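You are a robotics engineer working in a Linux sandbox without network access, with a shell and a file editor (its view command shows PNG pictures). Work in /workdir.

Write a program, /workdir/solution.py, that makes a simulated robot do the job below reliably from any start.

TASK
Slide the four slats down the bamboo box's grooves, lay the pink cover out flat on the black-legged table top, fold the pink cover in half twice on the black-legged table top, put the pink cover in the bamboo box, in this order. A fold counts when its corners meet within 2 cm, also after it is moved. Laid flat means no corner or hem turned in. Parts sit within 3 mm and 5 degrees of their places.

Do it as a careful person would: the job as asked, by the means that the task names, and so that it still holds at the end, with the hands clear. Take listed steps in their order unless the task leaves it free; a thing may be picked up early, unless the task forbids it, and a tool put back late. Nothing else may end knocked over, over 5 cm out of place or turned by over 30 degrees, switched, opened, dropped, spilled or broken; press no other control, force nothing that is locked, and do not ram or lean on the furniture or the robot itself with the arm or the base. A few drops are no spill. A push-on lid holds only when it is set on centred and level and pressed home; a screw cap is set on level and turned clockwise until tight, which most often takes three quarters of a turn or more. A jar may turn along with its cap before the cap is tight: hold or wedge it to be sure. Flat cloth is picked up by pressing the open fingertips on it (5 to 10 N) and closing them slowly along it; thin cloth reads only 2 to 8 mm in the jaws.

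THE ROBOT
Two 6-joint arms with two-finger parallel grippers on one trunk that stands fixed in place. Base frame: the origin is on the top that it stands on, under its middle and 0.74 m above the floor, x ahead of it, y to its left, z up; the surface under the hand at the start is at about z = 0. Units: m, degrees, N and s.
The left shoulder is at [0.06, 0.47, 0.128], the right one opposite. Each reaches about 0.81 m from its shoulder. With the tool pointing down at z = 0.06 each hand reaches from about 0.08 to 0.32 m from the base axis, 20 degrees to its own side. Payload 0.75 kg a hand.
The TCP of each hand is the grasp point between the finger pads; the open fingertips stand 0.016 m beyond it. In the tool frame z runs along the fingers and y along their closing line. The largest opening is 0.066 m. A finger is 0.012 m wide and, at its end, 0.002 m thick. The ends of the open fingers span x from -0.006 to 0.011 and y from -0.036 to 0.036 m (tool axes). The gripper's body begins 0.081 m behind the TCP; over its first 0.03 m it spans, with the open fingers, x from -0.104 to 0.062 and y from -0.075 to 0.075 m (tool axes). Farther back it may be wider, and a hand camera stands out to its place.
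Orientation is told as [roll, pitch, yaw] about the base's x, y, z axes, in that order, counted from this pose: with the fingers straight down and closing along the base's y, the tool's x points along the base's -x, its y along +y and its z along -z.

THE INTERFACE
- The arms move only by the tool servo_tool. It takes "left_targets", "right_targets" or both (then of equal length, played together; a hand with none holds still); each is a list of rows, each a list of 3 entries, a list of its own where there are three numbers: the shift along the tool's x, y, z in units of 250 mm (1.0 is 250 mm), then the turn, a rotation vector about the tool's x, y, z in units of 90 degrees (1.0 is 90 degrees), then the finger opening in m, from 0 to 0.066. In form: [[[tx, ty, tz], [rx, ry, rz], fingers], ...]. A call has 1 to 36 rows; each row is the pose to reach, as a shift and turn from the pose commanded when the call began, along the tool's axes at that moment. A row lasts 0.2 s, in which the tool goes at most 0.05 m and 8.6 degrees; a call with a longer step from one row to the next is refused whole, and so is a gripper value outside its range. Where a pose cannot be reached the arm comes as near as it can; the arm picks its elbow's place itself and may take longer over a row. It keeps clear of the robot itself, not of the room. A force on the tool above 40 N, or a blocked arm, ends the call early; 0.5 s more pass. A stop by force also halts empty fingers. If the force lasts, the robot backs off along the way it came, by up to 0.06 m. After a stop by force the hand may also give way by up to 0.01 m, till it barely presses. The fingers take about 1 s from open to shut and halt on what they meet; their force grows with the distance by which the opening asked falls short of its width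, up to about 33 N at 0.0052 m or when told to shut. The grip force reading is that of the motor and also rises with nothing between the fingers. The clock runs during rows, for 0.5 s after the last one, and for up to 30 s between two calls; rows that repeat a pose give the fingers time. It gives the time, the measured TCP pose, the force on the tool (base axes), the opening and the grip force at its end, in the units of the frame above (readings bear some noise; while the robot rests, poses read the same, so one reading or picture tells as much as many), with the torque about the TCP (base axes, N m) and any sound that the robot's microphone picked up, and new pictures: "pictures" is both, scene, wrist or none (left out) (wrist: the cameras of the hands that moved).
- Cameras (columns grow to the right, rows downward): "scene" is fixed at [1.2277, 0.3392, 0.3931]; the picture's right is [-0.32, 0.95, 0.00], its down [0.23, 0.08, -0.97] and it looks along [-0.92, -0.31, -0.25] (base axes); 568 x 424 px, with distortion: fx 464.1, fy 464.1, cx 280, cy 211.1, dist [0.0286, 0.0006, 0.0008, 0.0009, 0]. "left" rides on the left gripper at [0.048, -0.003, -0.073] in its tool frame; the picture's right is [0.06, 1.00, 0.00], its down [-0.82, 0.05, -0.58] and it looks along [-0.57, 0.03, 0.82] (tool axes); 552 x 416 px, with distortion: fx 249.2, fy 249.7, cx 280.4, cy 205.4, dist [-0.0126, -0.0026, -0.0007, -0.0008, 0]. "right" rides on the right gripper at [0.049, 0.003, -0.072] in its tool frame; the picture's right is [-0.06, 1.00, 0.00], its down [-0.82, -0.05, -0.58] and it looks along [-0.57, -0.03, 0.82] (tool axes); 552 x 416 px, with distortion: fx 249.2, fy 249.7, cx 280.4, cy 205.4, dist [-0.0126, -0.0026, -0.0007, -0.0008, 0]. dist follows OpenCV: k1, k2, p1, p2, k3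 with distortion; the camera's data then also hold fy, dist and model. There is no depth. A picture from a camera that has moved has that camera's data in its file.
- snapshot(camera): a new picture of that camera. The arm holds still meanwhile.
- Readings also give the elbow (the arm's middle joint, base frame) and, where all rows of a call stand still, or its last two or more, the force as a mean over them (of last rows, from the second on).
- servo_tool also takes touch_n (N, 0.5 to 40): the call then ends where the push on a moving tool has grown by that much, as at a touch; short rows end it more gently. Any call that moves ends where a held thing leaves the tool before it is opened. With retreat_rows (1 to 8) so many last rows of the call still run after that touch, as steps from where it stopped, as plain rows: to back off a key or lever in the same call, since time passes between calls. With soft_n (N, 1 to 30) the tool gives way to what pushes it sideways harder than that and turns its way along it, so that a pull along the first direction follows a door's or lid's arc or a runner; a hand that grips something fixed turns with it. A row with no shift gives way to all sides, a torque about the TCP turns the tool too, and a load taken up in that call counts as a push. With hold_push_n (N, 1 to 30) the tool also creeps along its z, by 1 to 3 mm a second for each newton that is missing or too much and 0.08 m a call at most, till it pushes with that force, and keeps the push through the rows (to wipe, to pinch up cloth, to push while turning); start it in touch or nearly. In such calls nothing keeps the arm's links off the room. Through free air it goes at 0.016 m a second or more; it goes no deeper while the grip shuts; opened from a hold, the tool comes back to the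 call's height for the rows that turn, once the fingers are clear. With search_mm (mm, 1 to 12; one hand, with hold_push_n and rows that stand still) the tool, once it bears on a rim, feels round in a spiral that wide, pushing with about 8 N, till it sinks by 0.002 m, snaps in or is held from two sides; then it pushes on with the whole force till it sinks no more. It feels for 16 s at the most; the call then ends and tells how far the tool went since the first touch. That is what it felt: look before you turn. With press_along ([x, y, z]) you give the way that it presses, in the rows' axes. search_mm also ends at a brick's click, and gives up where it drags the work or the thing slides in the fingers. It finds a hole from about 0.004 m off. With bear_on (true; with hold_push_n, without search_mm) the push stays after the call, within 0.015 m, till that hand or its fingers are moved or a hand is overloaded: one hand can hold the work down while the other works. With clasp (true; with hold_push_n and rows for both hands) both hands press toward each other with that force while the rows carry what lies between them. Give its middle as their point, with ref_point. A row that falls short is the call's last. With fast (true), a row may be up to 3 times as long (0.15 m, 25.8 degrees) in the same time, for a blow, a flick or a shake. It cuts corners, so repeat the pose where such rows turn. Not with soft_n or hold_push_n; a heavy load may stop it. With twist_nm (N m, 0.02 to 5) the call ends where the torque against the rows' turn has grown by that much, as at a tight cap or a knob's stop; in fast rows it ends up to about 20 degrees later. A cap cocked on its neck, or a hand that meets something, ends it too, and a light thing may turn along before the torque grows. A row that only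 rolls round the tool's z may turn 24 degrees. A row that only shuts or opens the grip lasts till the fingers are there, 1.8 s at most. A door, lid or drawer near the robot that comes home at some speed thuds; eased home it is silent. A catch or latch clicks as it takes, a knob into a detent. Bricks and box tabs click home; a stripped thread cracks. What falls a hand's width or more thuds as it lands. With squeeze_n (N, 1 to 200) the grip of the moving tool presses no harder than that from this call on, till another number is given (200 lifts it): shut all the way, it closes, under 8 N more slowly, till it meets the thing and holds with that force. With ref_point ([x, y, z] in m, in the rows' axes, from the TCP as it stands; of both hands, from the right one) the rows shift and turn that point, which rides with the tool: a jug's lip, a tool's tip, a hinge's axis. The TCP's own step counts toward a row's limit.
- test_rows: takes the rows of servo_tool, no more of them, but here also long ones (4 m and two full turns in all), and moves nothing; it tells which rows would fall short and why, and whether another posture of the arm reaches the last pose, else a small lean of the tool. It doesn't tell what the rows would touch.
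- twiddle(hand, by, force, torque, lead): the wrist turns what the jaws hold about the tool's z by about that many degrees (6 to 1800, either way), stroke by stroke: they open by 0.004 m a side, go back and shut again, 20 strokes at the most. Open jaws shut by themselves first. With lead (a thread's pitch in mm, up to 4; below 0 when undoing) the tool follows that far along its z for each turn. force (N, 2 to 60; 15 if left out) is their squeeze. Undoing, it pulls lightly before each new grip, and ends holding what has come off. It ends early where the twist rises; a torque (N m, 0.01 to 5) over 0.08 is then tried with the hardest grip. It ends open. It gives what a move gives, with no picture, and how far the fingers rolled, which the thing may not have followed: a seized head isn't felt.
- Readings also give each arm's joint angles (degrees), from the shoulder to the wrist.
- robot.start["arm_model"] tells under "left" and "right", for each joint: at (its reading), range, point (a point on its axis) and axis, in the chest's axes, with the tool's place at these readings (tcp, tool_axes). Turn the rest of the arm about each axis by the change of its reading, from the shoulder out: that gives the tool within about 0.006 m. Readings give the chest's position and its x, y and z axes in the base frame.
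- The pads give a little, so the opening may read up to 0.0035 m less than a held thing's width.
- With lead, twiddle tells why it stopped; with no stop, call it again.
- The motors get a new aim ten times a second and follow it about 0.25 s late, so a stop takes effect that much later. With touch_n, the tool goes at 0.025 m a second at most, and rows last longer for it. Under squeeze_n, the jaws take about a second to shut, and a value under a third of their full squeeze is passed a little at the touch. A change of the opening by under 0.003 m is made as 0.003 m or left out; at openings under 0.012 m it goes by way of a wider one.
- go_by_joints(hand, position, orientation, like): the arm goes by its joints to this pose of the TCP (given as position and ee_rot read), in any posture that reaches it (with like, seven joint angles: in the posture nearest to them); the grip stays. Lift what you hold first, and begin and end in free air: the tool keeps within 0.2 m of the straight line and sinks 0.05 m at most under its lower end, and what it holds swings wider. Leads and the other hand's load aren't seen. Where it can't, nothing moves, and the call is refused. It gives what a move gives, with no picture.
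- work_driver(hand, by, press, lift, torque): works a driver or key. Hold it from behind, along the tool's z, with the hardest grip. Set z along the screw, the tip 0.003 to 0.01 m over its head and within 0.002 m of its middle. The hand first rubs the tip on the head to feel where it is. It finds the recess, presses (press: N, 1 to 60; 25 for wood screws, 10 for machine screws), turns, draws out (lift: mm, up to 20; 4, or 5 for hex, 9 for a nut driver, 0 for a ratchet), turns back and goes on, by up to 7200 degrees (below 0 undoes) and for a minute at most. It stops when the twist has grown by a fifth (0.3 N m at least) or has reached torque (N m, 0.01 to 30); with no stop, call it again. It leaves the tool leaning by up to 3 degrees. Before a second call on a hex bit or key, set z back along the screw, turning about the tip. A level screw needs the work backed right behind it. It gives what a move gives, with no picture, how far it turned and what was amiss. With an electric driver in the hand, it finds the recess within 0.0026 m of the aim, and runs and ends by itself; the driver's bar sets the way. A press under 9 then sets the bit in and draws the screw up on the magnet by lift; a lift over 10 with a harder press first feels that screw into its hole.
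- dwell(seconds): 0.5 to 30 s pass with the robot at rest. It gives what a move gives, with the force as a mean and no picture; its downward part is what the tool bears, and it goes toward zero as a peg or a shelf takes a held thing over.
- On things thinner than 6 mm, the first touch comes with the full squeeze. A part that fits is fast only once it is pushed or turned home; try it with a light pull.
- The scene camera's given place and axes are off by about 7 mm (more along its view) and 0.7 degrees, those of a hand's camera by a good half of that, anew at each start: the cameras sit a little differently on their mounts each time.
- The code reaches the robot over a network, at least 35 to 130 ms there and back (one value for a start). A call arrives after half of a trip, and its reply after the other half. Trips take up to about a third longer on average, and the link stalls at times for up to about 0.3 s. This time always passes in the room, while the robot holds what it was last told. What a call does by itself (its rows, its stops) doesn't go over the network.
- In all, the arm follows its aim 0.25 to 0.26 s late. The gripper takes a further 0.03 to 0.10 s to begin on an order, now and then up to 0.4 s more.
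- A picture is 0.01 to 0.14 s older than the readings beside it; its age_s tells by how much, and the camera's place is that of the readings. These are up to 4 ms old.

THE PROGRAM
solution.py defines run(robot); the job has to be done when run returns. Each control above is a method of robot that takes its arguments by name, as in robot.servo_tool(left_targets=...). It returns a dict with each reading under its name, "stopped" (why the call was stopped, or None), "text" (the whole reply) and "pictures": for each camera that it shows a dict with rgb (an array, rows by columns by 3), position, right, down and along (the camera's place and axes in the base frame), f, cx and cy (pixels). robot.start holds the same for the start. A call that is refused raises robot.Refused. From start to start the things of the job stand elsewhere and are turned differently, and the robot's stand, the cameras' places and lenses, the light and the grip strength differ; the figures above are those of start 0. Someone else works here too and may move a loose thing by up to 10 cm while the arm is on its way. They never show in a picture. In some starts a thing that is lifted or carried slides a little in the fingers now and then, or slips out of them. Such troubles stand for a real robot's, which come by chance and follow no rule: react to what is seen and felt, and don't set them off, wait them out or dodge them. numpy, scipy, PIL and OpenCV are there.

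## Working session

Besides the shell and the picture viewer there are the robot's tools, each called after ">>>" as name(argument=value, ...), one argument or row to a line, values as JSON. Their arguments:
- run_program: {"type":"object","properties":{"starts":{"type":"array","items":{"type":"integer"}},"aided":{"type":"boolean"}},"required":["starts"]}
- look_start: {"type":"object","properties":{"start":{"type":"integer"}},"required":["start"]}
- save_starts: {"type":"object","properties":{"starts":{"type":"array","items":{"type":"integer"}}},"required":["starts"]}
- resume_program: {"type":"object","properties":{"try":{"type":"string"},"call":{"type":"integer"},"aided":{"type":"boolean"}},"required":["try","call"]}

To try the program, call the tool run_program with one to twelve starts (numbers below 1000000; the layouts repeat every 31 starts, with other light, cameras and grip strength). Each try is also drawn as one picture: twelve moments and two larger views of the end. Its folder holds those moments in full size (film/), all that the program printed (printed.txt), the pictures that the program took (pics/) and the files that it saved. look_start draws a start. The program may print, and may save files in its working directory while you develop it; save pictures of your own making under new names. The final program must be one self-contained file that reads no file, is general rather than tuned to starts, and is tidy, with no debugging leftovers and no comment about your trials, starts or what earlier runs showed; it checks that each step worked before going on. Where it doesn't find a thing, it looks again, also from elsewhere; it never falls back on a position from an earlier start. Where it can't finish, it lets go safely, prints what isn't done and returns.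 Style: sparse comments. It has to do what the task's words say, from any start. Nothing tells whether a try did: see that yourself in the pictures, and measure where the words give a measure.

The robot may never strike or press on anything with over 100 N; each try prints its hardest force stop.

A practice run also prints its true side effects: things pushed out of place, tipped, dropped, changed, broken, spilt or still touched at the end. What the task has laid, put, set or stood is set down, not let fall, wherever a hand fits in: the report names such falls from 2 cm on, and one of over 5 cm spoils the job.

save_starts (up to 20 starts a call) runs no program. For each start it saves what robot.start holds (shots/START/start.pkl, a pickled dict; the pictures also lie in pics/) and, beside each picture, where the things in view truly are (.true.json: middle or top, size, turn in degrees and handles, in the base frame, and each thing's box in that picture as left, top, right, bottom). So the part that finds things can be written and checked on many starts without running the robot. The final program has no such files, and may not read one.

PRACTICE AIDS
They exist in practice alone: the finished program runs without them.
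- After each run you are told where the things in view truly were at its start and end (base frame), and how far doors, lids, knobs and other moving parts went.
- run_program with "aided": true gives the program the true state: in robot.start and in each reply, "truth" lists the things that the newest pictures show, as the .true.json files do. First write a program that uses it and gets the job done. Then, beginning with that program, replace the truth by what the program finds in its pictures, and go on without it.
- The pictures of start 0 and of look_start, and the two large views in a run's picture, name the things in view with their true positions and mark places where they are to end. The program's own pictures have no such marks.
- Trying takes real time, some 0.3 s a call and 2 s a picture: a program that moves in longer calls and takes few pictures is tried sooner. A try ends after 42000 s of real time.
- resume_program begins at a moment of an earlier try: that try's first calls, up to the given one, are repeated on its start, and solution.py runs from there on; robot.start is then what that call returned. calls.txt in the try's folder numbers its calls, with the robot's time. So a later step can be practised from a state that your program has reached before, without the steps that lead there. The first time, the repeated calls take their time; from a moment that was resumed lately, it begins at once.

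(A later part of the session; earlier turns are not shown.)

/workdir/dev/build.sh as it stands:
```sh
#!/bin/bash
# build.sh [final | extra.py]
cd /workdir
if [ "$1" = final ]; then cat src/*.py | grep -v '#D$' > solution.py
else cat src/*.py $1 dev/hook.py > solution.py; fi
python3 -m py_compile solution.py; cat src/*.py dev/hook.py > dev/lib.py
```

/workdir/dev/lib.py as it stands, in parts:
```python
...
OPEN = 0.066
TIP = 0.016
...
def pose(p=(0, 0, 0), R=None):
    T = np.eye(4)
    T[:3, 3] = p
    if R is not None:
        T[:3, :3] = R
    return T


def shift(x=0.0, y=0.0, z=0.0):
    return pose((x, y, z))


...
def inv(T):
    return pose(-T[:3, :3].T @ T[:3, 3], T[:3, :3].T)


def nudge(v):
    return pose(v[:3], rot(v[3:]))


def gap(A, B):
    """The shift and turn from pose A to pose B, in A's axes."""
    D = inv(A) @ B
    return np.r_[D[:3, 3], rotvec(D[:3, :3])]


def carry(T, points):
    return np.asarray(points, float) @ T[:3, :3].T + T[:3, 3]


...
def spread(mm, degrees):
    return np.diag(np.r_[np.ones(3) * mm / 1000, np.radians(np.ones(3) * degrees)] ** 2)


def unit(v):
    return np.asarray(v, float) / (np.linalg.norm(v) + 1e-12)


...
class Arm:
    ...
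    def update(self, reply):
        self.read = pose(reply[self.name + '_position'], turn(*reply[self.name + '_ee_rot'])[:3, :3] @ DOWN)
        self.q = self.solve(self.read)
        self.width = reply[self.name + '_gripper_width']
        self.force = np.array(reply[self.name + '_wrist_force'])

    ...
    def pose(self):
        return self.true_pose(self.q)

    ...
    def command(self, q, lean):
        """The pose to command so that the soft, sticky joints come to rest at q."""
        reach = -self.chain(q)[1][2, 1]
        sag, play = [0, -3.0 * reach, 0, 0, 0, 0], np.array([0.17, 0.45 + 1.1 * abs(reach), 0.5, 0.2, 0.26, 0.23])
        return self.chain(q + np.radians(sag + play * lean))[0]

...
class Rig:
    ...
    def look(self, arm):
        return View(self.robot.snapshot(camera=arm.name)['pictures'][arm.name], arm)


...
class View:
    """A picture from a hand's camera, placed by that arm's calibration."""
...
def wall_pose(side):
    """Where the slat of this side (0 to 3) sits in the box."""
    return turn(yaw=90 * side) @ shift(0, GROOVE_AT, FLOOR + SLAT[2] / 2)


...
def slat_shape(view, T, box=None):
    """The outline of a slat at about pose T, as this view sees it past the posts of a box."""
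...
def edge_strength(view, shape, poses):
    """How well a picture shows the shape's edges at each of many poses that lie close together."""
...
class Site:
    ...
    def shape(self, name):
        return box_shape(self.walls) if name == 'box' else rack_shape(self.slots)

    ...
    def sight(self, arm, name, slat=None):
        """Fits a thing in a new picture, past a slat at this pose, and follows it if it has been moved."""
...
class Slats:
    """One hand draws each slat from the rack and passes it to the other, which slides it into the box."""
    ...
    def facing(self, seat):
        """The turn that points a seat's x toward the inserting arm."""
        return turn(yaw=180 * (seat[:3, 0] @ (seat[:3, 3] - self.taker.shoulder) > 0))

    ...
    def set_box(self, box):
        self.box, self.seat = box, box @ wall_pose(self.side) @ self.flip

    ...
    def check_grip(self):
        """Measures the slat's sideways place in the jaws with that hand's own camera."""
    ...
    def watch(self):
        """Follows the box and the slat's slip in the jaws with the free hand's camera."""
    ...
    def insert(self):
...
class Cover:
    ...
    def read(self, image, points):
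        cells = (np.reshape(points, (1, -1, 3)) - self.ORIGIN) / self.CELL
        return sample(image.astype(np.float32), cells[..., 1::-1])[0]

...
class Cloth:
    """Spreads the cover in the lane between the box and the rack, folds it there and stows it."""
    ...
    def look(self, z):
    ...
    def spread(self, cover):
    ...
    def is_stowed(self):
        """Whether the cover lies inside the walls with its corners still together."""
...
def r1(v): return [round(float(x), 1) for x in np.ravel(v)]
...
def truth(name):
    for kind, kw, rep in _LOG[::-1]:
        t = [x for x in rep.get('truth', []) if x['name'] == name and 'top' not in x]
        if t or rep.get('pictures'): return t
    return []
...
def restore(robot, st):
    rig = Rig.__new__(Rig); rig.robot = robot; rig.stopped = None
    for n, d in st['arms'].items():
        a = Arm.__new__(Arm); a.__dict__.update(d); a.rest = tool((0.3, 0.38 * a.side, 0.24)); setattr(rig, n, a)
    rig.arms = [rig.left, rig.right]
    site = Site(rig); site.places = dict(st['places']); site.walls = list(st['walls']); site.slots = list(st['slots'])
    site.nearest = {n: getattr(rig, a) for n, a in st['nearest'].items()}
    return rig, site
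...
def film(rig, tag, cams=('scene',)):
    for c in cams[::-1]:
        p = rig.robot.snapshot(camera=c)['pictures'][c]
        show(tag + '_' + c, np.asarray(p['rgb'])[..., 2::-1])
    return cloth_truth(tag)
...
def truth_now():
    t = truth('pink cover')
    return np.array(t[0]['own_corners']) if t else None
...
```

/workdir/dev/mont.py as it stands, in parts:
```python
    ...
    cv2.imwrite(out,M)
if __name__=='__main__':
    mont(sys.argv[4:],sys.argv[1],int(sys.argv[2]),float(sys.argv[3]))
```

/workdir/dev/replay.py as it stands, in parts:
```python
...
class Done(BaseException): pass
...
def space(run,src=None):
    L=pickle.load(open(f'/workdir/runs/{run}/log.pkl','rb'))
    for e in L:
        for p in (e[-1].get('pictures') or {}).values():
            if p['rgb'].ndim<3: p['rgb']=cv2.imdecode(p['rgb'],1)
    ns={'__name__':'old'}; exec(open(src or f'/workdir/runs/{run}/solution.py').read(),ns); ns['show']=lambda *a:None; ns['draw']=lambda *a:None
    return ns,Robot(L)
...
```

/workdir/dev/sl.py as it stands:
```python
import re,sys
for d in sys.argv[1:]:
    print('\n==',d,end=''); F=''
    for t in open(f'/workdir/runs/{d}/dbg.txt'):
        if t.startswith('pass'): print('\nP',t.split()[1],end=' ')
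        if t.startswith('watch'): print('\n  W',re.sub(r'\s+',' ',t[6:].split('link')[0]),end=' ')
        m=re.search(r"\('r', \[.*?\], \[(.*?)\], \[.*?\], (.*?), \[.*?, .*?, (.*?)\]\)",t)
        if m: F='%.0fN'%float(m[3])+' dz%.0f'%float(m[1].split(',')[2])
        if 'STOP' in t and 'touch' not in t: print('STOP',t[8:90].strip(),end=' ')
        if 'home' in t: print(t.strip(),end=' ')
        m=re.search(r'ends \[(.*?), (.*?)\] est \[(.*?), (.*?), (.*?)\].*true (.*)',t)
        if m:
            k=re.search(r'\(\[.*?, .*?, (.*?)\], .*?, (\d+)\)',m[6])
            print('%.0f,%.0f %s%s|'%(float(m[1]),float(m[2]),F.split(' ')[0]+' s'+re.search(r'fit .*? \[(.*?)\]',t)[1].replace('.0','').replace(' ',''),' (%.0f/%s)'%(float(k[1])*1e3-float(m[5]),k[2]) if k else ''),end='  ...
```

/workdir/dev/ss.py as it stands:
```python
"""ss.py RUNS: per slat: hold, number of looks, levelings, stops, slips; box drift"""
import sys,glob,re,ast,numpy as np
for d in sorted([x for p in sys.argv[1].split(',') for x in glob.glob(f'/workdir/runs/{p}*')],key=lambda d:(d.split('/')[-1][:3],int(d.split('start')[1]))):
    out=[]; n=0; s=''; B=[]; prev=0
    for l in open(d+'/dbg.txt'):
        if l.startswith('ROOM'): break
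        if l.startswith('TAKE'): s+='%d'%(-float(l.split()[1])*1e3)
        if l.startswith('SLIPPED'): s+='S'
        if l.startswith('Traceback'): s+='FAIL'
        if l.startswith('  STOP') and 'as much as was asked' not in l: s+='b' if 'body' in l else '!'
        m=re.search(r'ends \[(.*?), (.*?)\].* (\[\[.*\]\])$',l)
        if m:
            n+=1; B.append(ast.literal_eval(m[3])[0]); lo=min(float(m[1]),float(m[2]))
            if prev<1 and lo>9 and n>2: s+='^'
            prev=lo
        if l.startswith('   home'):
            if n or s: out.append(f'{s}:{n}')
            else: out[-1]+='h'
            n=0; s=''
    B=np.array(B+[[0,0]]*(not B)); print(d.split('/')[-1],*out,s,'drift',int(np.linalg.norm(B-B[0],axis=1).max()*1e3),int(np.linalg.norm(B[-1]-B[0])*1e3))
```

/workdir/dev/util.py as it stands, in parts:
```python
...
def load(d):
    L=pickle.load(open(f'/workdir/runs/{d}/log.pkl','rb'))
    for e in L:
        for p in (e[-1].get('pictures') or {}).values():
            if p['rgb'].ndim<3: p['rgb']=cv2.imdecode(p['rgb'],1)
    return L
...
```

```bash
cd /workdir && grep -h "^MARK" runs/067_start115/dbg.txt runs/067_start117/dbg.txt | tr '\n' ' '; python3 dev/ss.py 067; python3 dev/sl.py 067_start115; cat > dev/resume2.py <<'EOF'
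"""resume2.py RUN MARK exp.py : calibration from that mark, arm state from robot.start (resume at a servo call of any try on that start)"""
import sys,pickle,base64,subprocess
run,m,exp=sys.argv[1:4]
st=pickle.load(open(f'/workdir/runs/{run}/marks.pkl','rb'))[m]
open('/tmp/extra.py','w').write(open(exp).read()+f'''
import pickle as _p, base64 as _b
_ST = _p.loads(_b.b64decode({base64.b64encode(pickle.dumps(st))!r}))
def run(robot):
    rig, site = restore(robot, _ST)
    for a in rig.arms:
        a.update(robot.start); a.lean = np.zeros(6); a.aim = a.command(a.q, a.lean); a.goal = a.pose
        a.opening = 0.0 if a.width < 0.012 else min(OPEN, a.width + 0.001)
    go(rig, site, _ST['extra'])
''')
subprocess.run(['/workdir/dev/build.sh','/tmp/extra.py'])
EOF
cat > exp/r115.py <<'EOF'
def go(rig, site, extra):
    S = Slats(rig, site); box = site.places['box']
    order = sorted(range(4), key=lambda k: S.giver.side * (box @ wall_pose(k))[1, 3])
    site.walls = order[:3]
    film(rig, 'at', ('scene', 'right', 'left'))
    print([{k: v for k, v in t.items() if k in ('centre', 'yaw', 'tilt')} for t in truth('side slat') + truth('bamboo box')], r1(S.taker.pose[:3, 3] * 1e3), S.taker.width, S.taker.force)
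    fit = site.sight(S.giver, 'box', S.taker.pose @ inv(S.TAKE))
    S.side = order[3]; S.flip = S.facing(box @ wall_pose(S.side)); S.set_box(site.places['box']); S.tied = False
    S.held = inv(S.TAKE); S.check_grip(); print(S.watch(), S.slip); print(S.watch(), S.slip)
EOF
python3 dev/resume2.py 067_start115 flat0 exp/r115.py
```

```text
MARK flat0 223 MARK flat1 236 MARK fold1 250 MARK flat2 264 MARK fold1 278 MARK flat3 293 MARK fold1 307 MARK turned 317 MARK fold2 334 MARK end 356 MARK flat0 243 MARK flat1 259 MARK fold1 276 MARK turned 289 MARK fold2 306 MARK end 328 067_start115 20:7 :10 :7 !:8  drift 16 14
067_start117 20:7 :7 :8 ^:14  drift 16 15

== 067_start115
P 0.93 15,16 1N s-0,1 (0/0)| 6,17 -0N s-0,1 (1/2)| -6,2 1N s-1,0.5 (1/2)| -6,-2 -0N s-1,1.5 (1/1)| -6,-6 -0N s-1,1.5 (1/0)| -24,-24 2N s-1,1.5 (1/0)| STOP "stopped in row 17 (right hand): the force on the tool changed by as much as was a -53,-51 2N s-1,2 (1/0)| home [0.0, -0.2] 0.87 150 
P 0.88 10,17 1N s-0,2 (0/1)| 9,15 0N s1,1 (-1/1)| -1,4 10N s-0,-0.5 (1/1)| -1,6 0N s-0,-1 (1/1)| -2,6 -0N s1,-1.5 (-0/1)| -6,6 0N s-0,-1.5 (1/2)| -8,-5 0N s-0,-0.5 (0/0)| -9,-10 1N s-0,-0.5 (1/1)| -20,-24 0N s1,-1.5 (-1/1)| STOP "stopped in row 16 (right hand): the force on the tool changed by as much as was a -49,-48 0N s3,-1 (-2/0)| home [1.1, 1.3] 0.89 146 
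P 0.92 20,16 1N s1,-1 (-0/1)| 3,17 0N s-0,0 (0/3)| -6,3 1N s-0,-0.5 (0/1)| -10,-6 -1N s-0,0.5 (1/0)| -9,-15 1N s1,-1 (-0/1)| -30,-22 0N s-0,1 (1/1)| STOP "stopped in row 17 (right hand): the force on the tool changed by as much as was a -48,-48 2N s2,1 (-3/0)| home [1.4, 0.9] 0.69 146 STOP 'stopped in row 4 (left hand): the held thing left the tool; the commanded pose is 
P 0.78 17,14 1N s1,0 (-1/1)| 6,17 -1N s2,0.5 (-2/3)| 0,3 1N s1,-1.5 (-1/1)| -5,3 -0N s1,-2 (-1/2)| -8,-3 0N s2,-0.5 (-1/1)| -7,-7 -0N s2,-0.5 (-1/0)| -24,-25 1N s1,-0.5 (-0/0)| STOP "stopped in row 16 (right hand): the force on the tool changed by as much as was a -51,-52 4N s1,-0.5 (0/0)| home [-0.4, -0.2] 0.99 152 
```

>>> resume_program(
  try="066_start115",
  call=267,
  aided=true,
)

```text
start 115: the program ran to its end; ended at 491 s after 7 calls; force stops 0; side effects: cb side0 is still touched; picture: runs/068_start115/film.png
truly, at the start (base frame, m): side slat middle [0.307, 0.339, 0.034], turned 8.0 degrees; side slat middle [0.314, 0.29, 0.034], turned 8.0 degrees; side slat middle [0.321, 0.24, 0.034], turned 8.0 degrees; side slat middle [0.329, 0.191, 0.034], turned 8.0 degrees; pink cover middle [0.355, -0.059, 0.021], its own corners [[0.281, 0.054, 0.04], [0.318, -0.106, 0.003], [0.369, -0.193, 0.003], [0.449, 0.079, 0.01]], 32% lying open; bamboo box top [0.305, -0.4, 0.009], turned 0.0 degrees; bamboo box middle [0.305, -0.4, 0.031], turned -90.0 degrees; yellow t-shirt middle [0.594, -0.5, 0.035], its own corners (two of the hem, then the upper outer ends) [[0.513, -0.495, 0.002], [0.589, -0.477, 0.001], [0.61, -0.598, 0.001], [0.533, -0.427, 0.003]], the middle of its top edge [0.686, -0.552, 0.002], 17% lying open; slat insert middle [0.318, 0.265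, 0.012], turned -82.0 degrees
truly, at the end (base frame, m): side slat middle [0.309, -0.273, 0.083], turned -179.0 degrees; side slat middle [0.443, -0.396, 0.035], turned -89.0 degrees; side slat middle [0.194, -0.402, 0.035], turned -89.0 degrees; side slat middle [0.322, -0.524, 0.035], turned -179.0 degrees; pink cover middle [0.355, -0.059, 0.021], its own corners [[0.281, 0.054, 0.04], [0.318, -0.106, 0.003], [0.369, -0.193, 0.003], [0.449, 0.079, 0.01]], 32% lying open; bamboo box top [0.319, -0.399, 0.009], turned 1.0 degrees; bamboo box middle [0.319, -0.399, 0.031], turned -89.0 degrees; yellow t-shirt middle [0.594, -0.5, 0.035], its own corners (two of the hem, then the upper outer ends) [[0.513, -0.495, 0.002], [0.589, -0.477, 0.001], [0.61, -0.598, 0.001], [0.533, -0.427, 0.003]], the middle of its top edge [0.686, -0.552, 0.002], 17% lying open; slat insert middle [0.318, 0.265, 0.012], turned -82.0 degrees
[{'centre': [0.308, -0.273, 0.083], 'yaw': -179.0, 'tilt': 3}, {'centre': [0.443, -0.396, 0.035], 'yaw': -89.0, 'tilt': 0}, {'centre': [0.194, -0.402, 0.035], 'yaw': -89.0, 'tilt': 0}, {'centre': [0.322, -0.524, 0.035], 'yaw': -179.0, 'tilt': 0}, {'centre': [0.319, -0.399, 0.031], 'yaw': -89.0, 'tilt': 0}] [348.6, -268.8, 93.3] 0.005 [-2.  -2.1 -0.3]
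[ 0.00475108 -0.00988273] [-1.21430643e-17 -1.20000000e+01]
[ 0.00471028 -0.00999811] [-2.42861287e-17 -1.20000000e+01]
```

```bash
cd /workdir && ls runs/068_start115 runs/068_start115/pics | head -40; cat runs/068_start115/dbg.txt | cut -c1-250; python3 -c "
import cv2,glob,numpy as np
f=sorted(glob.glob('runs/068_start115/d_*watch.png'))[-1]; g=glob.glob('runs/068_start115/d_*at_right.png')[0]
cv2.imwrite('/tmp/m.png',np.hstack([cv2.resize(cv2.imread(x),None,fx=1.4,fy=1.4) for x in (f,g)]))"; ls runs/*/log.pkl | cut -d/ -f2 | cut -d_ -f1 | uniq -c | tail -15 | tr '\n' ' '
```

```text
runs/068_start115:
calls.txt
d_002_at_left.png
d_003_at_right.png
d_004_at_scene.png
d_005_box.png
d_007_box.png
d_007_watch.png
d_008_box.png
d_008_watch.png
dbg.txt
film
film.png
log.pkl
pics
printed.txt
solution.py

runs/068_start115/pics:
309_left.json
309_left.png
310_right.json
310_right.png
311_scene.json
311_scene.png
312_left.json
312_left.png
313_right.json
313_right.png
314_left.json
314_left.png
315_left.json
315_left.png
  snap 1 left
  snap 2 right
  snap 3 scene
TRUE at [[281, 54, 40], [318, -106, 3], [369, -193, 3], [449, 79, 10]] 0.32 0.07 {}
  snap 4 left
sight left box 0.6 580 0.45 [-0.7, -1.0, 0.1] [ 0.   -0.1  -0.17]
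  snap 5 right
own 0.47 78 [-0.0, 0.5, 0.0] [-0.   -0.    0.19]
  snap 6 left
sight left box 0.59 563 0.43 [0.1, 0.3, 0.2] [ 0.02 -0.13  0.  ]
   link [-0.1, -0.3, -0.2] [-0.0, 0.1, -0.0]
   ends [4.8, -9.9] est [-1.7, -0.1, 83.4] [-0.2, -3.5, -0.5] fit 0.73 [-0.0, -12.0] true [([0.308, -0.273, 0.083], -179.0, 3)] [[0.319, -0.399]]
  snap 7 left
sight left box 0.56 685 0.5 [-0.1, -0.2, 0.3] [-0.06 -0.13  0.01]
   link [-0.0, -0.1, -0.3] [0.1, 0.1, -0.0]
   ends [4.7, -10.0] est [-1.9, -0.2, 83.3] [-0.3, -3.6, -0.5] fit 0.72 [-0.0, -12.0] true [([0.309, -0.273, 0.083], -179.0, 3)] [[0.319, -0.399]]
real time 10 cpu 6
     12 048       1 049       1 050       1 052       8 056       8 057       8 058       1 059       1 060       1 061      12 062      12 063       1 065       2 067       1 068 
```

View /tmp/m.png

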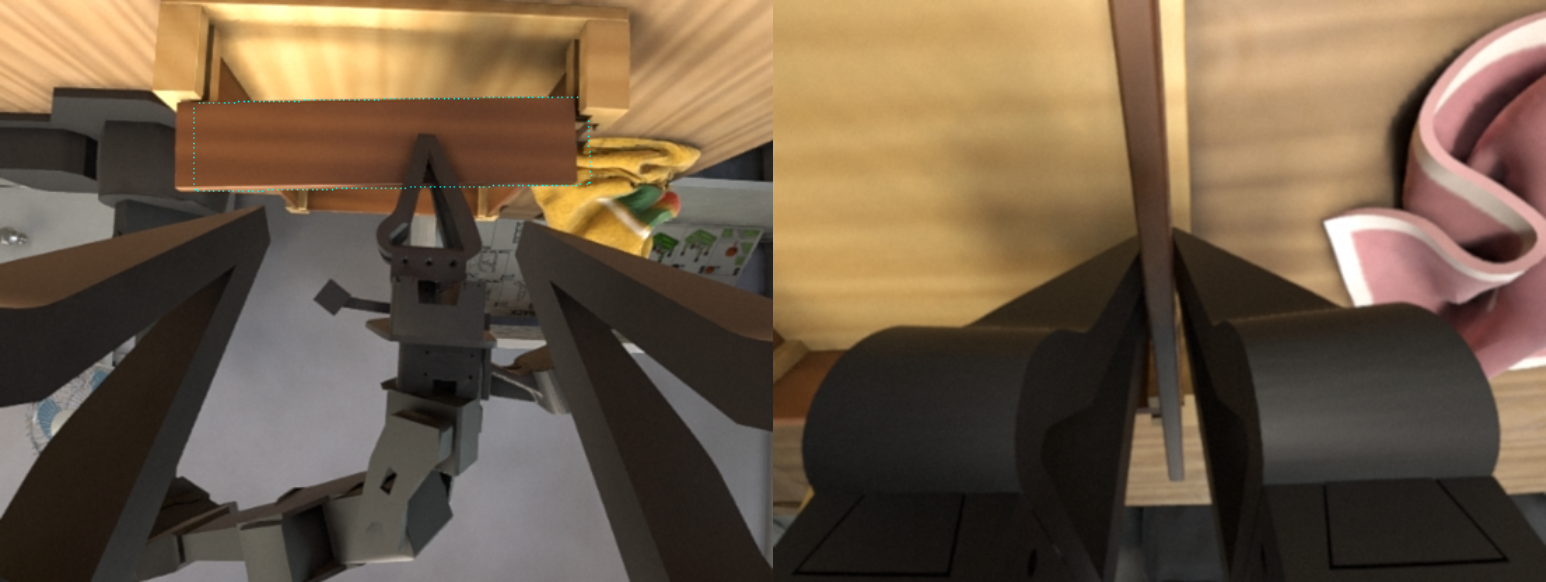

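```bash
cd /workdir && cat > dev/al0.py <<'EOF'
"""collect the watch cases of runs: al0.py OUT RUN..."""
import sys,pickle,cv2,numpy as np
sys.path.insert(0,'dev'); import replay
cv2.setNumThreads(1)
out=[]
for run in sys.argv[2:]:
    ns,robot=replay.space(run); S=ns['Slats']; w0,o0=S.watch,S.outline; last={}
    def outline(self,box,*a,**k):
        last['box']=box; return o0(self,box,*a,**k)
    def watch(self):
        e=w0(self); b=last['box']; v=b.view; T=b.T@ns['inv'](self.box)@self.taker.pose@self.held
        ts=[t for t in ns['truth']('side slat') if t['centre'][1]<-0.2 and np.linalg.norm(np.subtract(t['centre'][:2],self.seat[:2,3]))<0.05]; tb=ns['truth']('bamboo box')
        err=float((np.subtract(ts[0]['centre'],tb[0]['centre'])-(T[:3,3]-b.T[:3,3]))[:2]@T[:2,0]) if ts and tb else np.nan
        out.append(dict(run=run,i=robot.i,n=len(self.site.walls),first=sys._getframe(1).f_code.co_name=='insert' and e.mean()>0,ends=e,err=err,T=T,box=b.T,view=dict(png=cv2.imencode('.png',v.rgb)[1],T=v.T,K=v.K,dist=v.dist,hidden=cv2.imencode('.png',v.hidden.astype(np.uint8))[1])))
        if not out[-1]['first']: out.pop()
        return e
    S.watch,S.outline=watch,outline
    def stop(*a,**k): raise replay.Done()
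    ns['mark']=lambda *a,**k:None; ns['Cloth'].__init__=stop
    try: replay.go(ns,robot)
    except Exception as e: print(run,'ERR',repr(e)[:80])
    print(run,len(out),flush=True)
pickle.dump(out,open(sys.argv[1],'wb'))
EOF
export OMP_NUM_THREADS=1 OPENBLAS_NUM_THREADS=1
(python3 dev/al0.py dev/al_a.pkl $(ls runs/063*/log.pkl runs/067*/log.pkl runs/056*/log.pkl| cut -d/ -f2) > /tmp/a.txt 2>&1 &) ; python3 dev/al0.py dev/al_b.pkl $(ls runs/058*/log.pkl runs/048*/log.pkl | cut -d/ -f2) > /tmp/b.txt 2>&1; tail -n 30 /tmp/a.txt /tmp/b.txt | tr '\n' ' '
```

```text
Still running in the background as job /tmp/bash_jobs.1000/77220221bdc6 (pid 6873).
```

```bash
cd /workdir && cat > exp/r117.py <<'EOF'
def go(rig, site, extra):
    cloth = Cloth(rig, site); cloth.lane = extra['lane']; cloth.lays = 1; cloth.way = unit((1, 1, 0))
    def where(tag, cams=('scene', 'right')):
        film(rig, tag, cams); print(tag, [(t['centre'], t['yaw'], t['tilt']) for t in truth('bamboo box')], r1(carry(rig.right.pose, (0, 0, TIP)) * 1e3), rig.right.width, rig.right.force)
    where('a'); print(truth_now().round(3).tolist())
    print(cloth.is_stowed())
    cover = cloth.look(0.004)
    play = rig.play; n = [0]
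    def p(*a):
        r = play(*a); s = rig.stopped; n[0] += 1; where('m%d' % n[0]); return r
    rig.play = p
    cloth.spread(cover)
EOF
python3 dev/resume2.py 067_start117 end exp/r117.py
```

```text
(no output)
```

>>> resume_program(
  try="066_start117",
  call=357,
  aided=true,
)

```text
start 117: the program ran to its end; ended at 715 s after 47 calls; force stops 0; side effects: none; picture: runs/069_start117/film.png
truly, at the start (base frame, m): side slat middle [0.321, 0.336, 0.034], turned 6.0 degrees; side slat middle [0.325, 0.286, 0.034], turned 6.0 degrees; side slat middle [0.33, 0.237, 0.034], turned 6.0 degrees; side slat middle [0.335, 0.187, 0.034], turned 6.0 degrees; pink cover middle [0.355, -0.059, 0.021], its own corners [[0.281, 0.054, 0.04], [0.318, -0.106, 0.003], [0.369, -0.193, 0.003], [0.449, 0.079, 0.01]], 32% lying open; bamboo box top [0.305, -0.4, 0.009], turned 0.0 degrees; slat insert middle [0.328, 0.262, 0.012], turned -84.0 degrees; bamboo box middle [0.305, -0.4, 0.031], turned -90.0 degrees; yellow t-shirt middle [0.594, -0.5, 0.035], its own corners (two of the hem, then the upper outer ends) [[0.513, -0.495, 0.002], [0.589, -0.477, 0.001], [0.61, -0.598, 0.001], [0.533, -0.427, 0.003]], the middle of its top edge [0.686, -0.552, 0.002], 17% lying open
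truly, at the end (base frame, m): side slat middle [0.319, -0.278, 0.035], turned -179.0 degrees; side slat middle [0.448, -0.399, 0.035], turned -89.0 degrees; side slat middle [0.197, -0.406, 0.035], turned -89.0 degrees; side slat middle [0.326, -0.528, 0.035], turned -179.0 degrees; pink cover middle [0.335, -0.081, 0.012], its own corners [[0.209, 0.025, 0.003], [0.365, -0.262, 0.003], [0.331, -0.263, 0.011], [0.199, 0.026, 0.011]], 38% lying open; black-legged table top top [0.29, -0.05, 0.0], turned -90.0 degrees; bamboo box top [0.322, -0.403, 0.009], turned 1.0 degrees; bamboo box middle [0.322, -0.403, 0.031], turned -89.0 degrees; slat insert middle [0.329, 0.285, 0.012], turned -85.0 degrees; yellow t-shirt middle [0.594, -0.5, 0.035], its own corners (two of the hem, then the upper outer ends) [[0.513, -0.495, 0.002], [0.589, -0.477, 0.001], [0.61, -0.598, 0.001], [0.533, -0.427, 0.003]], the middle of its top edge [0.686, -0.552, 0.002], 17% lying open
a [([0.322, -0.403, 0.031], -89.0, 0)] [238.1, -492.2, 103.4] 0.066 [-0.5 -0.2  2.1]
[[0.242, -0.49, 0.012], [0.248, -0.502, 0.036], [0.231, -0.497, 0.022], [0.234, -0.496, 0.017]]
False
m1 [([0.322, -0.403, 0.031], -89.0, 0)] [300.6, -382.2, 225.0] 0.066 [2.6 1.7 1.8]
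m2 [([0.322, -0.403, 0.031], -89.0, 0)] [269.1, -399.8, 45.5] 0.0499 [ 0.7 -0.4  1.9]
m3 [([0.322, -0.403, 0.031], -89.0, 0)] [267.9, -396.9, 44.2] 0.0499 [-4.  -1.9 -1.2]
m4 [([0.322, -0.403, 0.031], -89.0, 0)] [268.8, -397.9, 44.1] 0.0499 [-0.7 -0.1 -2.1]
m5 [([0.322, -0.403, 0.031], -89.0, 0)] [269.2, -399.2, 45.4] 0.0499 [ 0.3  0.4 -3. ]
m6 [([0.322, -0.403, 0.031], -89.0, 0)] [270.2, -396.6, 33.5] 0.0499 [0.  0.  2.6]
m7 [([0.322, -0.403, 0.031], -89.0, 0)] [282.1, -409.4, 22.6] 0.0083 [-5.9  1.7  9.9]
m8 [] [209.1, 40.0, 510.8] 0.0052 [-1.3 -5.7 -6.4]
m9 [([0.322, -0.403, 0.031], -89.0, 0)] [410.5, -191.7, 16.7] 0.0049 [-1.5  2.4  7.1]
m10 [([0.322, -0.403, 0.031], -89.0, 0)] [412.9, -196.1, 13.1] 0.0294 [1.8 0.6 4. ]
m11 [([0.322, -0.403, 0.031], -89.0, 0)] [410.9, -193.5, 82.3] 0.0296 [ 0.3  1.2 -2. ]
```

```bash
cd /workdir && cat /tmp/bash_jobs.1000/77220221bdc6/stdout; echo; grep -v "^  snap\|^TRUE m\|^  move" runs/069_start117/dbg.txt | cut -c1-220; cat > exp/where.py <<'EOF'
def go(rig, site, extra):
    film(rig, 'w', ('scene', 'right', 'left')); print([(t['centre'], t['yaw'], t['tilt']) for t in truth('bamboo box')], [(r1(carry(a.pose, (0, 0, TIP)) * 1e3), a.width, a.force) for a in rig.arms])
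EOF
python3 dev/resume2.py 067_start117 end exp/where.py; ls runs/069_start117/d_*top*
```

```text
==> /tmp/a.txt <== 056_start22 0 056_start23 0 056_start24 0 056_start25 0 056_start26 0 056_start27 0 056_start28 0 056_start29 0 063_start51 4 063_start55 8 063_start61 12 063_start69 16 063_start70 20 063_start71 24 063_start72 28 063_start73 32 063_start74 37 063_start75 41 063_start76 47 063_start77 51 067_start115 55 067_start117 60  ==> /tmp/b.txt <== 048_start10 4 048_start11 9 048_start12 13 048_start13 17 048_start14 21 048_start15 26 048_start16 30 048_start17 36 048_start18 41 048_start19 45 048_start20 49 048_start9 53 058_start50 58 058_start52 62 058_start53 66 058_start54 70 Not done: 3 of the slats are not in the box; the cover is not folded and in the box (a slat would not go down its grooves). 058_start55 79 058_start56 84 058_start58 88 058_start59 92 
TRUE a [[242, -490, 12], [248, -502, 36], [231, -497, 22], [234, -496, 17]] 0.26 0.042 {}
TRUE end [[242, -490, 12], [248, -502, 36], [231, -497, 22], [234, -496, 17]] 0.26 0.042 {}
SEEN end 3 [[231, -314], [237, -503], [429, -482], [416, -292]] [[249, -315], [261, -489], [429, -471], [416, -292]]
MARK end 8
INBOX [101.7, 105.7] 1.02
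GAP 18.7 [-17.9, 3.7, 0.1, -1.3]
TRUE flat1 [[242, -490, 12], [248, -502, 36], [231, -497, 22], [234, -496, 17]] 0.26 0.042 {}
SEEN flat1 2 [[230, -362], [233, -563], [435, -548], [429, -357]] [[248, -362], [257, -534], [435, -525], [429, -357]]
MARK flat1 13
HEMS []
FETCH right 19 [287.9, -415.0, 32.0] 47
PINCH [('right', 0.0083, 0, 26, [-5.8, 5.6, -9.4])]
margins [[41, 8, 9]]
TRUE fetch [[223, 47, 171], [241, -5, 432], [233, 15, 411], [214, 56, 171]] 0.09 0.525 {}
margins [[10, 24, 43]]
real time 131 cpu 3
runs/069_start117/d_009_top_end.png
runs/069_start117/d_014_top_flat1.png
```

>>> resume_program(
  try="066_start117",
  call=387,
  aided=true,
)

```text
start 117: the program ran to its end; ended at 745 s after 3 calls; force stops 0; side effects: headrest cover is still touched; picture: runs/070_start117/film.png
truly, at the start (base frame, m): side slat middle [0.321, 0.336, 0.034], turned 6.0 degrees; side slat middle [0.325, 0.286, 0.034], turned 6.0 degrees; side slat middle [0.33, 0.237, 0.034], turned 6.0 degrees; side slat middle [0.335, 0.187, 0.034], turned 6.0 degrees; pink cover middle [0.355, -0.059, 0.021], its own corners [[0.281, 0.054, 0.04], [0.318, -0.106, 0.003], [0.369, -0.193, 0.003], [0.449, 0.079, 0.01]], 32% lying open; bamboo box top [0.305, -0.4, 0.009], turned 0.0 degrees; slat insert middle [0.328, 0.262, 0.012], turned -84.0 degrees; bamboo box middle [0.305, -0.4, 0.031], turned -90.0 degrees; yellow t-shirt middle [0.594, -0.5, 0.035], its own corners (two of the hem, then the upper outer ends) [[0.513, -0.495, 0.002], [0.589, -0.477, 0.001], [0.61, -0.598, 0.001], [0.533, -0.427, 0.003]], the middle of its top edge [0.686, -0.552, 0.002], 17% lying open
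truly, at the end (base frame, m): side slat middle [0.319, -0.278, 0.035], turned -179.0 degrees; side slat middle [0.447, -0.399, 0.035], turned -89.0 degrees; side slat middle [0.197, -0.406, 0.035], turned -89.0 degrees; side slat middle [0.326, -0.528, 0.035], turned -179.0 degrees; pink cover middle [0.327, -0.083, 0.013], its own corners [[0.233, -0.013, 0.002], [0.375, -0.262, 0.003], [0.337, -0.262, 0.008], [0.227, 0.002, 0.013]], 32% lying open; black-legged table top top [0.29, -0.05, 0.0], turned -90.0 degrees; bamboo box top [0.322, -0.403, 0.009], turned 1.0 degrees; slat insert middle [0.329, 0.285, 0.012], turned -85.0 degrees; bamboo box middle [0.322, -0.403, 0.031], turned -89.0 degrees; stool leg middle [0.32, 0.18, -0.345], turned 0.0 degrees; stool seat middle [0.23, -0.008, -0.409], turned -90.0 degrees
[([0.322, -0.403, 0.031], -89.0, 0)] [([299.9, 381.4, 219.1], 0.066, array([ 2.3, -0.7,  0.9])), ([246.6, -19.1, 7.3], 0.0086, array([1. , 6.8, 7.3]))]
```

>>> resume_program(
  try="066_start117",
  call=400,
  aided=true,
)

```text
start 117: the program ran to its end; ended at 783 s after 3 calls; force stops 0; side effects: cb side1 is still touched; cb floor is still touched; headrest cover is still touched; picture: runs/071_start117/film.png
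truly, at the start (base frame, m): side slat middle [0.321, 0.336, 0.034], turned 6.0 degrees; side slat middle [0.325, 0.286, 0.034], turned 6.0 degrees; side slat middle [0.33, 0.237, 0.034], turned 6.0 degrees; side slat middle [0.335, 0.187, 0.034], turned 6.0 degrees; pink cover middle [0.355, -0.059, 0.021], its own corners [[0.281, 0.054, 0.04], [0.318, -0.106, 0.003], [0.369, -0.193, 0.003], [0.449, 0.079, 0.01]], 32% lying open; bamboo box top [0.305, -0.4, 0.009], turned 0.0 degrees; slat insert middle [0.328, 0.262, 0.012], turned -84.0 degrees; bamboo box middle [0.305, -0.4, 0.031], turned -90.0 degrees; yellow t-shirt middle [0.594, -0.5, 0.035], its own corners (two of the hem, then the upper outer ends) [[0.513, -0.495, 0.002], [0.589, -0.477, 0.001], [0.61, -0.598, 0.001], [0.533, -0.427, 0.003]], the middle of its top edge [0.686, -0.552, 0.002], 17% lying open
truly, at the end (base frame, m): side slat middle [0.318, -0.279, 0.035], turned -179.0 degrees; side slat middle [0.446, -0.401, 0.035], turned -89.0 degrees; side slat middle [0.195, -0.407, 0.035], turned -89.0 degrees; side slat middle [0.324, -0.529, 0.035], turned -179.0 degrees; pink cover middle [0.321, -0.11, 0.009], its own corners [[0.45, -0.237, 0.006], [0.185, -0.072, 0.003], [0.202, -0.136, 0.006], [0.475, -0.259, 0.003]], 44% lying open; bamboo box top [0.321, -0.404, 0.009], turned 1.0 degrees; bamboo box middle [0.321, -0.404, 0.031], turned -89.0 degrees; yellow t-shirt middle [0.594, -0.5, 0.035], its own corners (two of the hem, then the upper outer ends) [[0.513, -0.495, 0.002], [0.589, -0.477, 0.001], [0.61, -0.598, 0.001], [0.533, -0.427, 0.003]], the middle of its top edge [0.686, -0.552, 0.002], 17% lying open; slat insert middle [0.329, 0.285, 0.012], turned -85.0 degrees
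[([0.321, -0.404, 0.031], -89.0, 0)] [([451.0, -99.2, 10.7], 0.0078, array([1.7, 0.8, 8.4])), ([447.6, -212.8, 11.6], 0.0125, array([9.7, 2.3, 8.7]))]
```

```bash
cd /workdir && python3 -c "
import cv2,glob,numpy as np
s=cv2.imread(glob.glob('runs/071_start117/d_*w_scene.png')[0]); r=cv2.imread(glob.glob('runs/071_start117/d_*w_right.png')[0])
s=cv2.resize(s[130:338,30:330],None,fx=2,fy=2,interpolation=cv2.INTER_CUBIC)
cv2.imwrite('/tmp/m.png',np.hstack([np.clip(s*1.5,0,255).astype(np.uint8),r]))"
```

```text
(no output)
```

View /tmp/m.png

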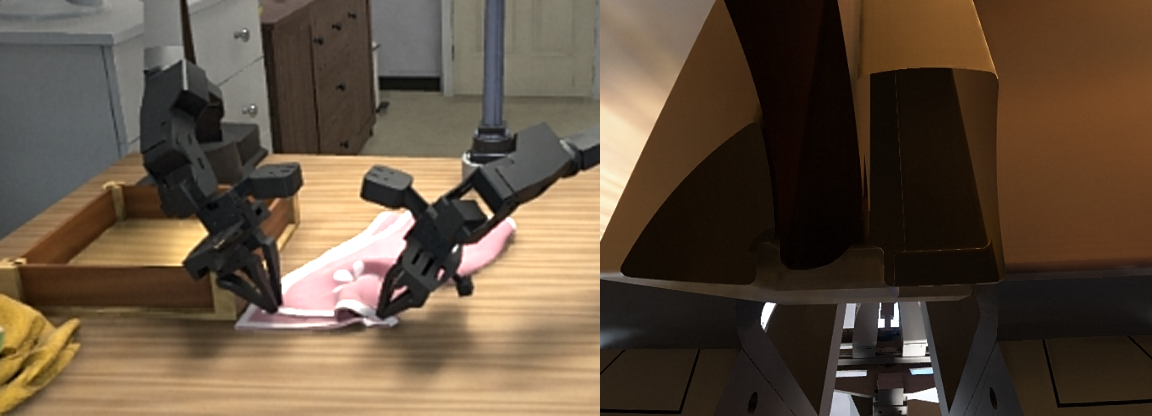

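```bash
cd /workdir && cat > dev/al1.py <<'EOF'
import sys,pickle
sys.path.insert(0,'dev')
from lib import *
np.set_printoptions(precision=2,suppress=True,linewidth=200)
C=pickle.load(open('dev/al_a.pkl','rb'))+pickle.load(open('dev/al_b.pkl','rb'))
def view(x):
    v=View.__new__(View); v.rgb=cv2.imdecode(x['png'],1); v.T,v.K,v.dist=x['T'],x['K'],x['dist']
    v.hidden=cv2.imdecode(x['hidden'],0).astype(np.float32); v.image=cv2.GaussianBlur(v.rgb.astype(np.float32),(0,0),0.7); v.height,v.width=v.rgb.shape[:2]; return v
if __name__=='__main__':
    xs=np.arange(-0.025,0.0251,0.0005); R={}
    for c in C:
        v=view(c['view']); T=c['T']; sh=slat_shape(v,T,c['box']); k=np.abs(sh.D[:,0])<0.5; sh.P,sh.D=sh.P[k],sh.D[k]
        m=edge_strength(v,sh,np.array([T@shift(x) for x in xs])); b=xs[m.argmax()]
        second=m[np.abs(xs-b)>0.004].max(); near=m[np.abs(xs)<0.0021].max()
        kind='side' if abs(T[0,0])<0.5 else ('far' if T[1,3]<-0.4 else 'near')
        R.setdefault(kind,[]).append((b*1e3,m.max(),second/m.max(),near/m.max(),c['err']*1e3))
        if abs(b)>0.0026 or abs(c['err'])>0.003: print(c['run'],c['i'],kind,np.array(R[kind][-1]),c['ends']*1e3)
    for k,v in R.items():
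        v=np.array(v); print(k,len(v)); print(np.nanpercentile(v,[0,5,50,95,100],axis=0))
EOF
python3 dev/al1.py
```

```text
063_start70 110 side [-4.    0.4   1.    0.94 -1.8 ] [17.33 15.7 ]
048_start13 116 side [-1.5   0.4   0.82  1.   -3.06] [17.89 16.21]
048_start17 79 far [-3.    0.19  0.93  0.98  0.77] [23.5  17.56]
048_start17 120 side [-3.    0.35  0.98  0.99 -2.49] [-5.16 19.91]
048_start17 184 side [-1.5   0.32  0.91  1.   -3.19] [16.04 21.95]
048_start18 119 side [-1.    0.34  0.99  1.   -4.35] [18.71 16.83]
048_start9 106 side [-2.5   0.37  0.79  1.   -3.82] [13.41 13.45]
058_start50 141 side [-3.5   0.37  0.87  0.95  0.2 ] [18.68 15.77]
058_start53 106 side [-2.    0.36  0.76  1.   -4.7 ] [15.72 14.81]
058_start54 106 side [-2.    0.35  0.76  1.   -4.38] [12.77 14.33]
far 37
[[-3.    0.18  0.6   0.98 -2.85]
 [-1.7   0.2   0.64  1.   -2.69]
 [ 0.    0.38  0.72  1.   -0.22]
 [ 0.1   0.44  0.9   1.    1.2 ]
 [ 0.5   0.5   0.93  1.    1.96]]
side 81
[[-4.    0.3   0.73  0.94 -4.7 ]
 [-2.5   0.31  0.74  0.99 -3.19]
 [-1.5   0.39  0.85  1.   -0.91]
 [ 1.5   0.46  0.98  1.    1.44]
 [ 2.5   0.51  1.    1.    2.23]]
near 34
[[-0.5   0.33  0.33  1.   -2.82]
 [ 0.    0.36  0.33  1.   -2.41]
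 [ 0.    0.43  0.41  1.   -0.7 ]
 [ 0.    0.52  0.49  1.    1.35]
 [ 0.5   0.53  0.54  1.    2.18]]
```

```bash
cd /workdir && cat > dev/al2.py <<'EOF'
import sys
sys.path.insert(0,'dev')
from al1 import *
import types
xs=np.arange(-0.025,0.0251,0.0005); R={}
for c in C:
    v=view(c['view']); box=types.SimpleNamespace(view=v,T=c['box']); T0=c['T']
    kind='side' if abs(T0[0,0])<0.5 else ('far' if T0[1,3]<-0.4 else 'near')
    for d in (0,-0.007,0.007,-0.015,0.015):
        T=T0@shift(d); slips=[(r,p) for r in np.arange(-0.004,0.0041,0.001) for p in np.arange(-3,3.1,0.5)]
        fit,_=Slats.outline(None,box,T,slips)
        out=[fit.score]
        for F in (fit.T,T@nudge(gap(T,fit.T)*[1,0,1,0,1,0])):
            sh=slat_shape(v,F); k=np.abs(sh.D[:,0])<0.5; sh.P,sh.D=sh.P[k],sh.D[k]
            b=xs[edge_strength(v,sh,np.array([F@shift(x) for x in xs])).argmax()]; b*=abs(b)>0.004
            out.append(abs(gap(T0,F@shift(b))[0])*1e3)
        R.setdefault((kind,abs(d)),[]).append(out)
for k,v in sorted(R.items()):
    v=np.array(v); print(k,len(v),'score',np.percentile(v[:,0],[0,10,50]),'>4mm',(v[:,1:]>4).sum(0),'p50/90',np.percentile(v[:,1:],[50,90],axis=0).T.ravel())
EOF
python3 dev/al2.py
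```

```text
('far', 0) 37 score [0.88 0.91 0.95] >4mm [0 0] p50/90 [0.08 0.25 0.08 0.25]
('far', 0.007) 74 score [0.7  0.74 0.79] >4mm [2 2] p50/90 [0.1  0.74 0.17 0.64]
('far', 0.015) 74 score [0.66 0.72 0.78] >4mm [0 0] p50/90 [0.1  0.72 0.13 0.89]
('near', 0) 34 score [0.66 0.71 0.83] >4mm [0 0] p50/90 [0.03 0.11 0.03 0.11]
('near', 0.007) 68 score [0.46 0.54 0.66] >4mm [0 0] p50/90 [0.12 0.27 0.11 0.27]
('near', 0.015) 68 score [0.4  0.53 0.64] >4mm [0 0] p50/90 [0.12 0.35 0.12 0.35]
('side', 0) 81 score [0.53 0.64 0.74] >4mm [0 1] p50/90 [0.22 1.81 0.25 1.83]
('side', 0.007) 162 score [0.48 0.57 0.66] >4mm [87 64] p50/90 [4.31 5.1  2.15 5.14]
('side', 0.015) 162 score [0.39 0.5  0.59] >4mm [30  3] p50/90 [2.27 4.32 1.63 2.48]
```

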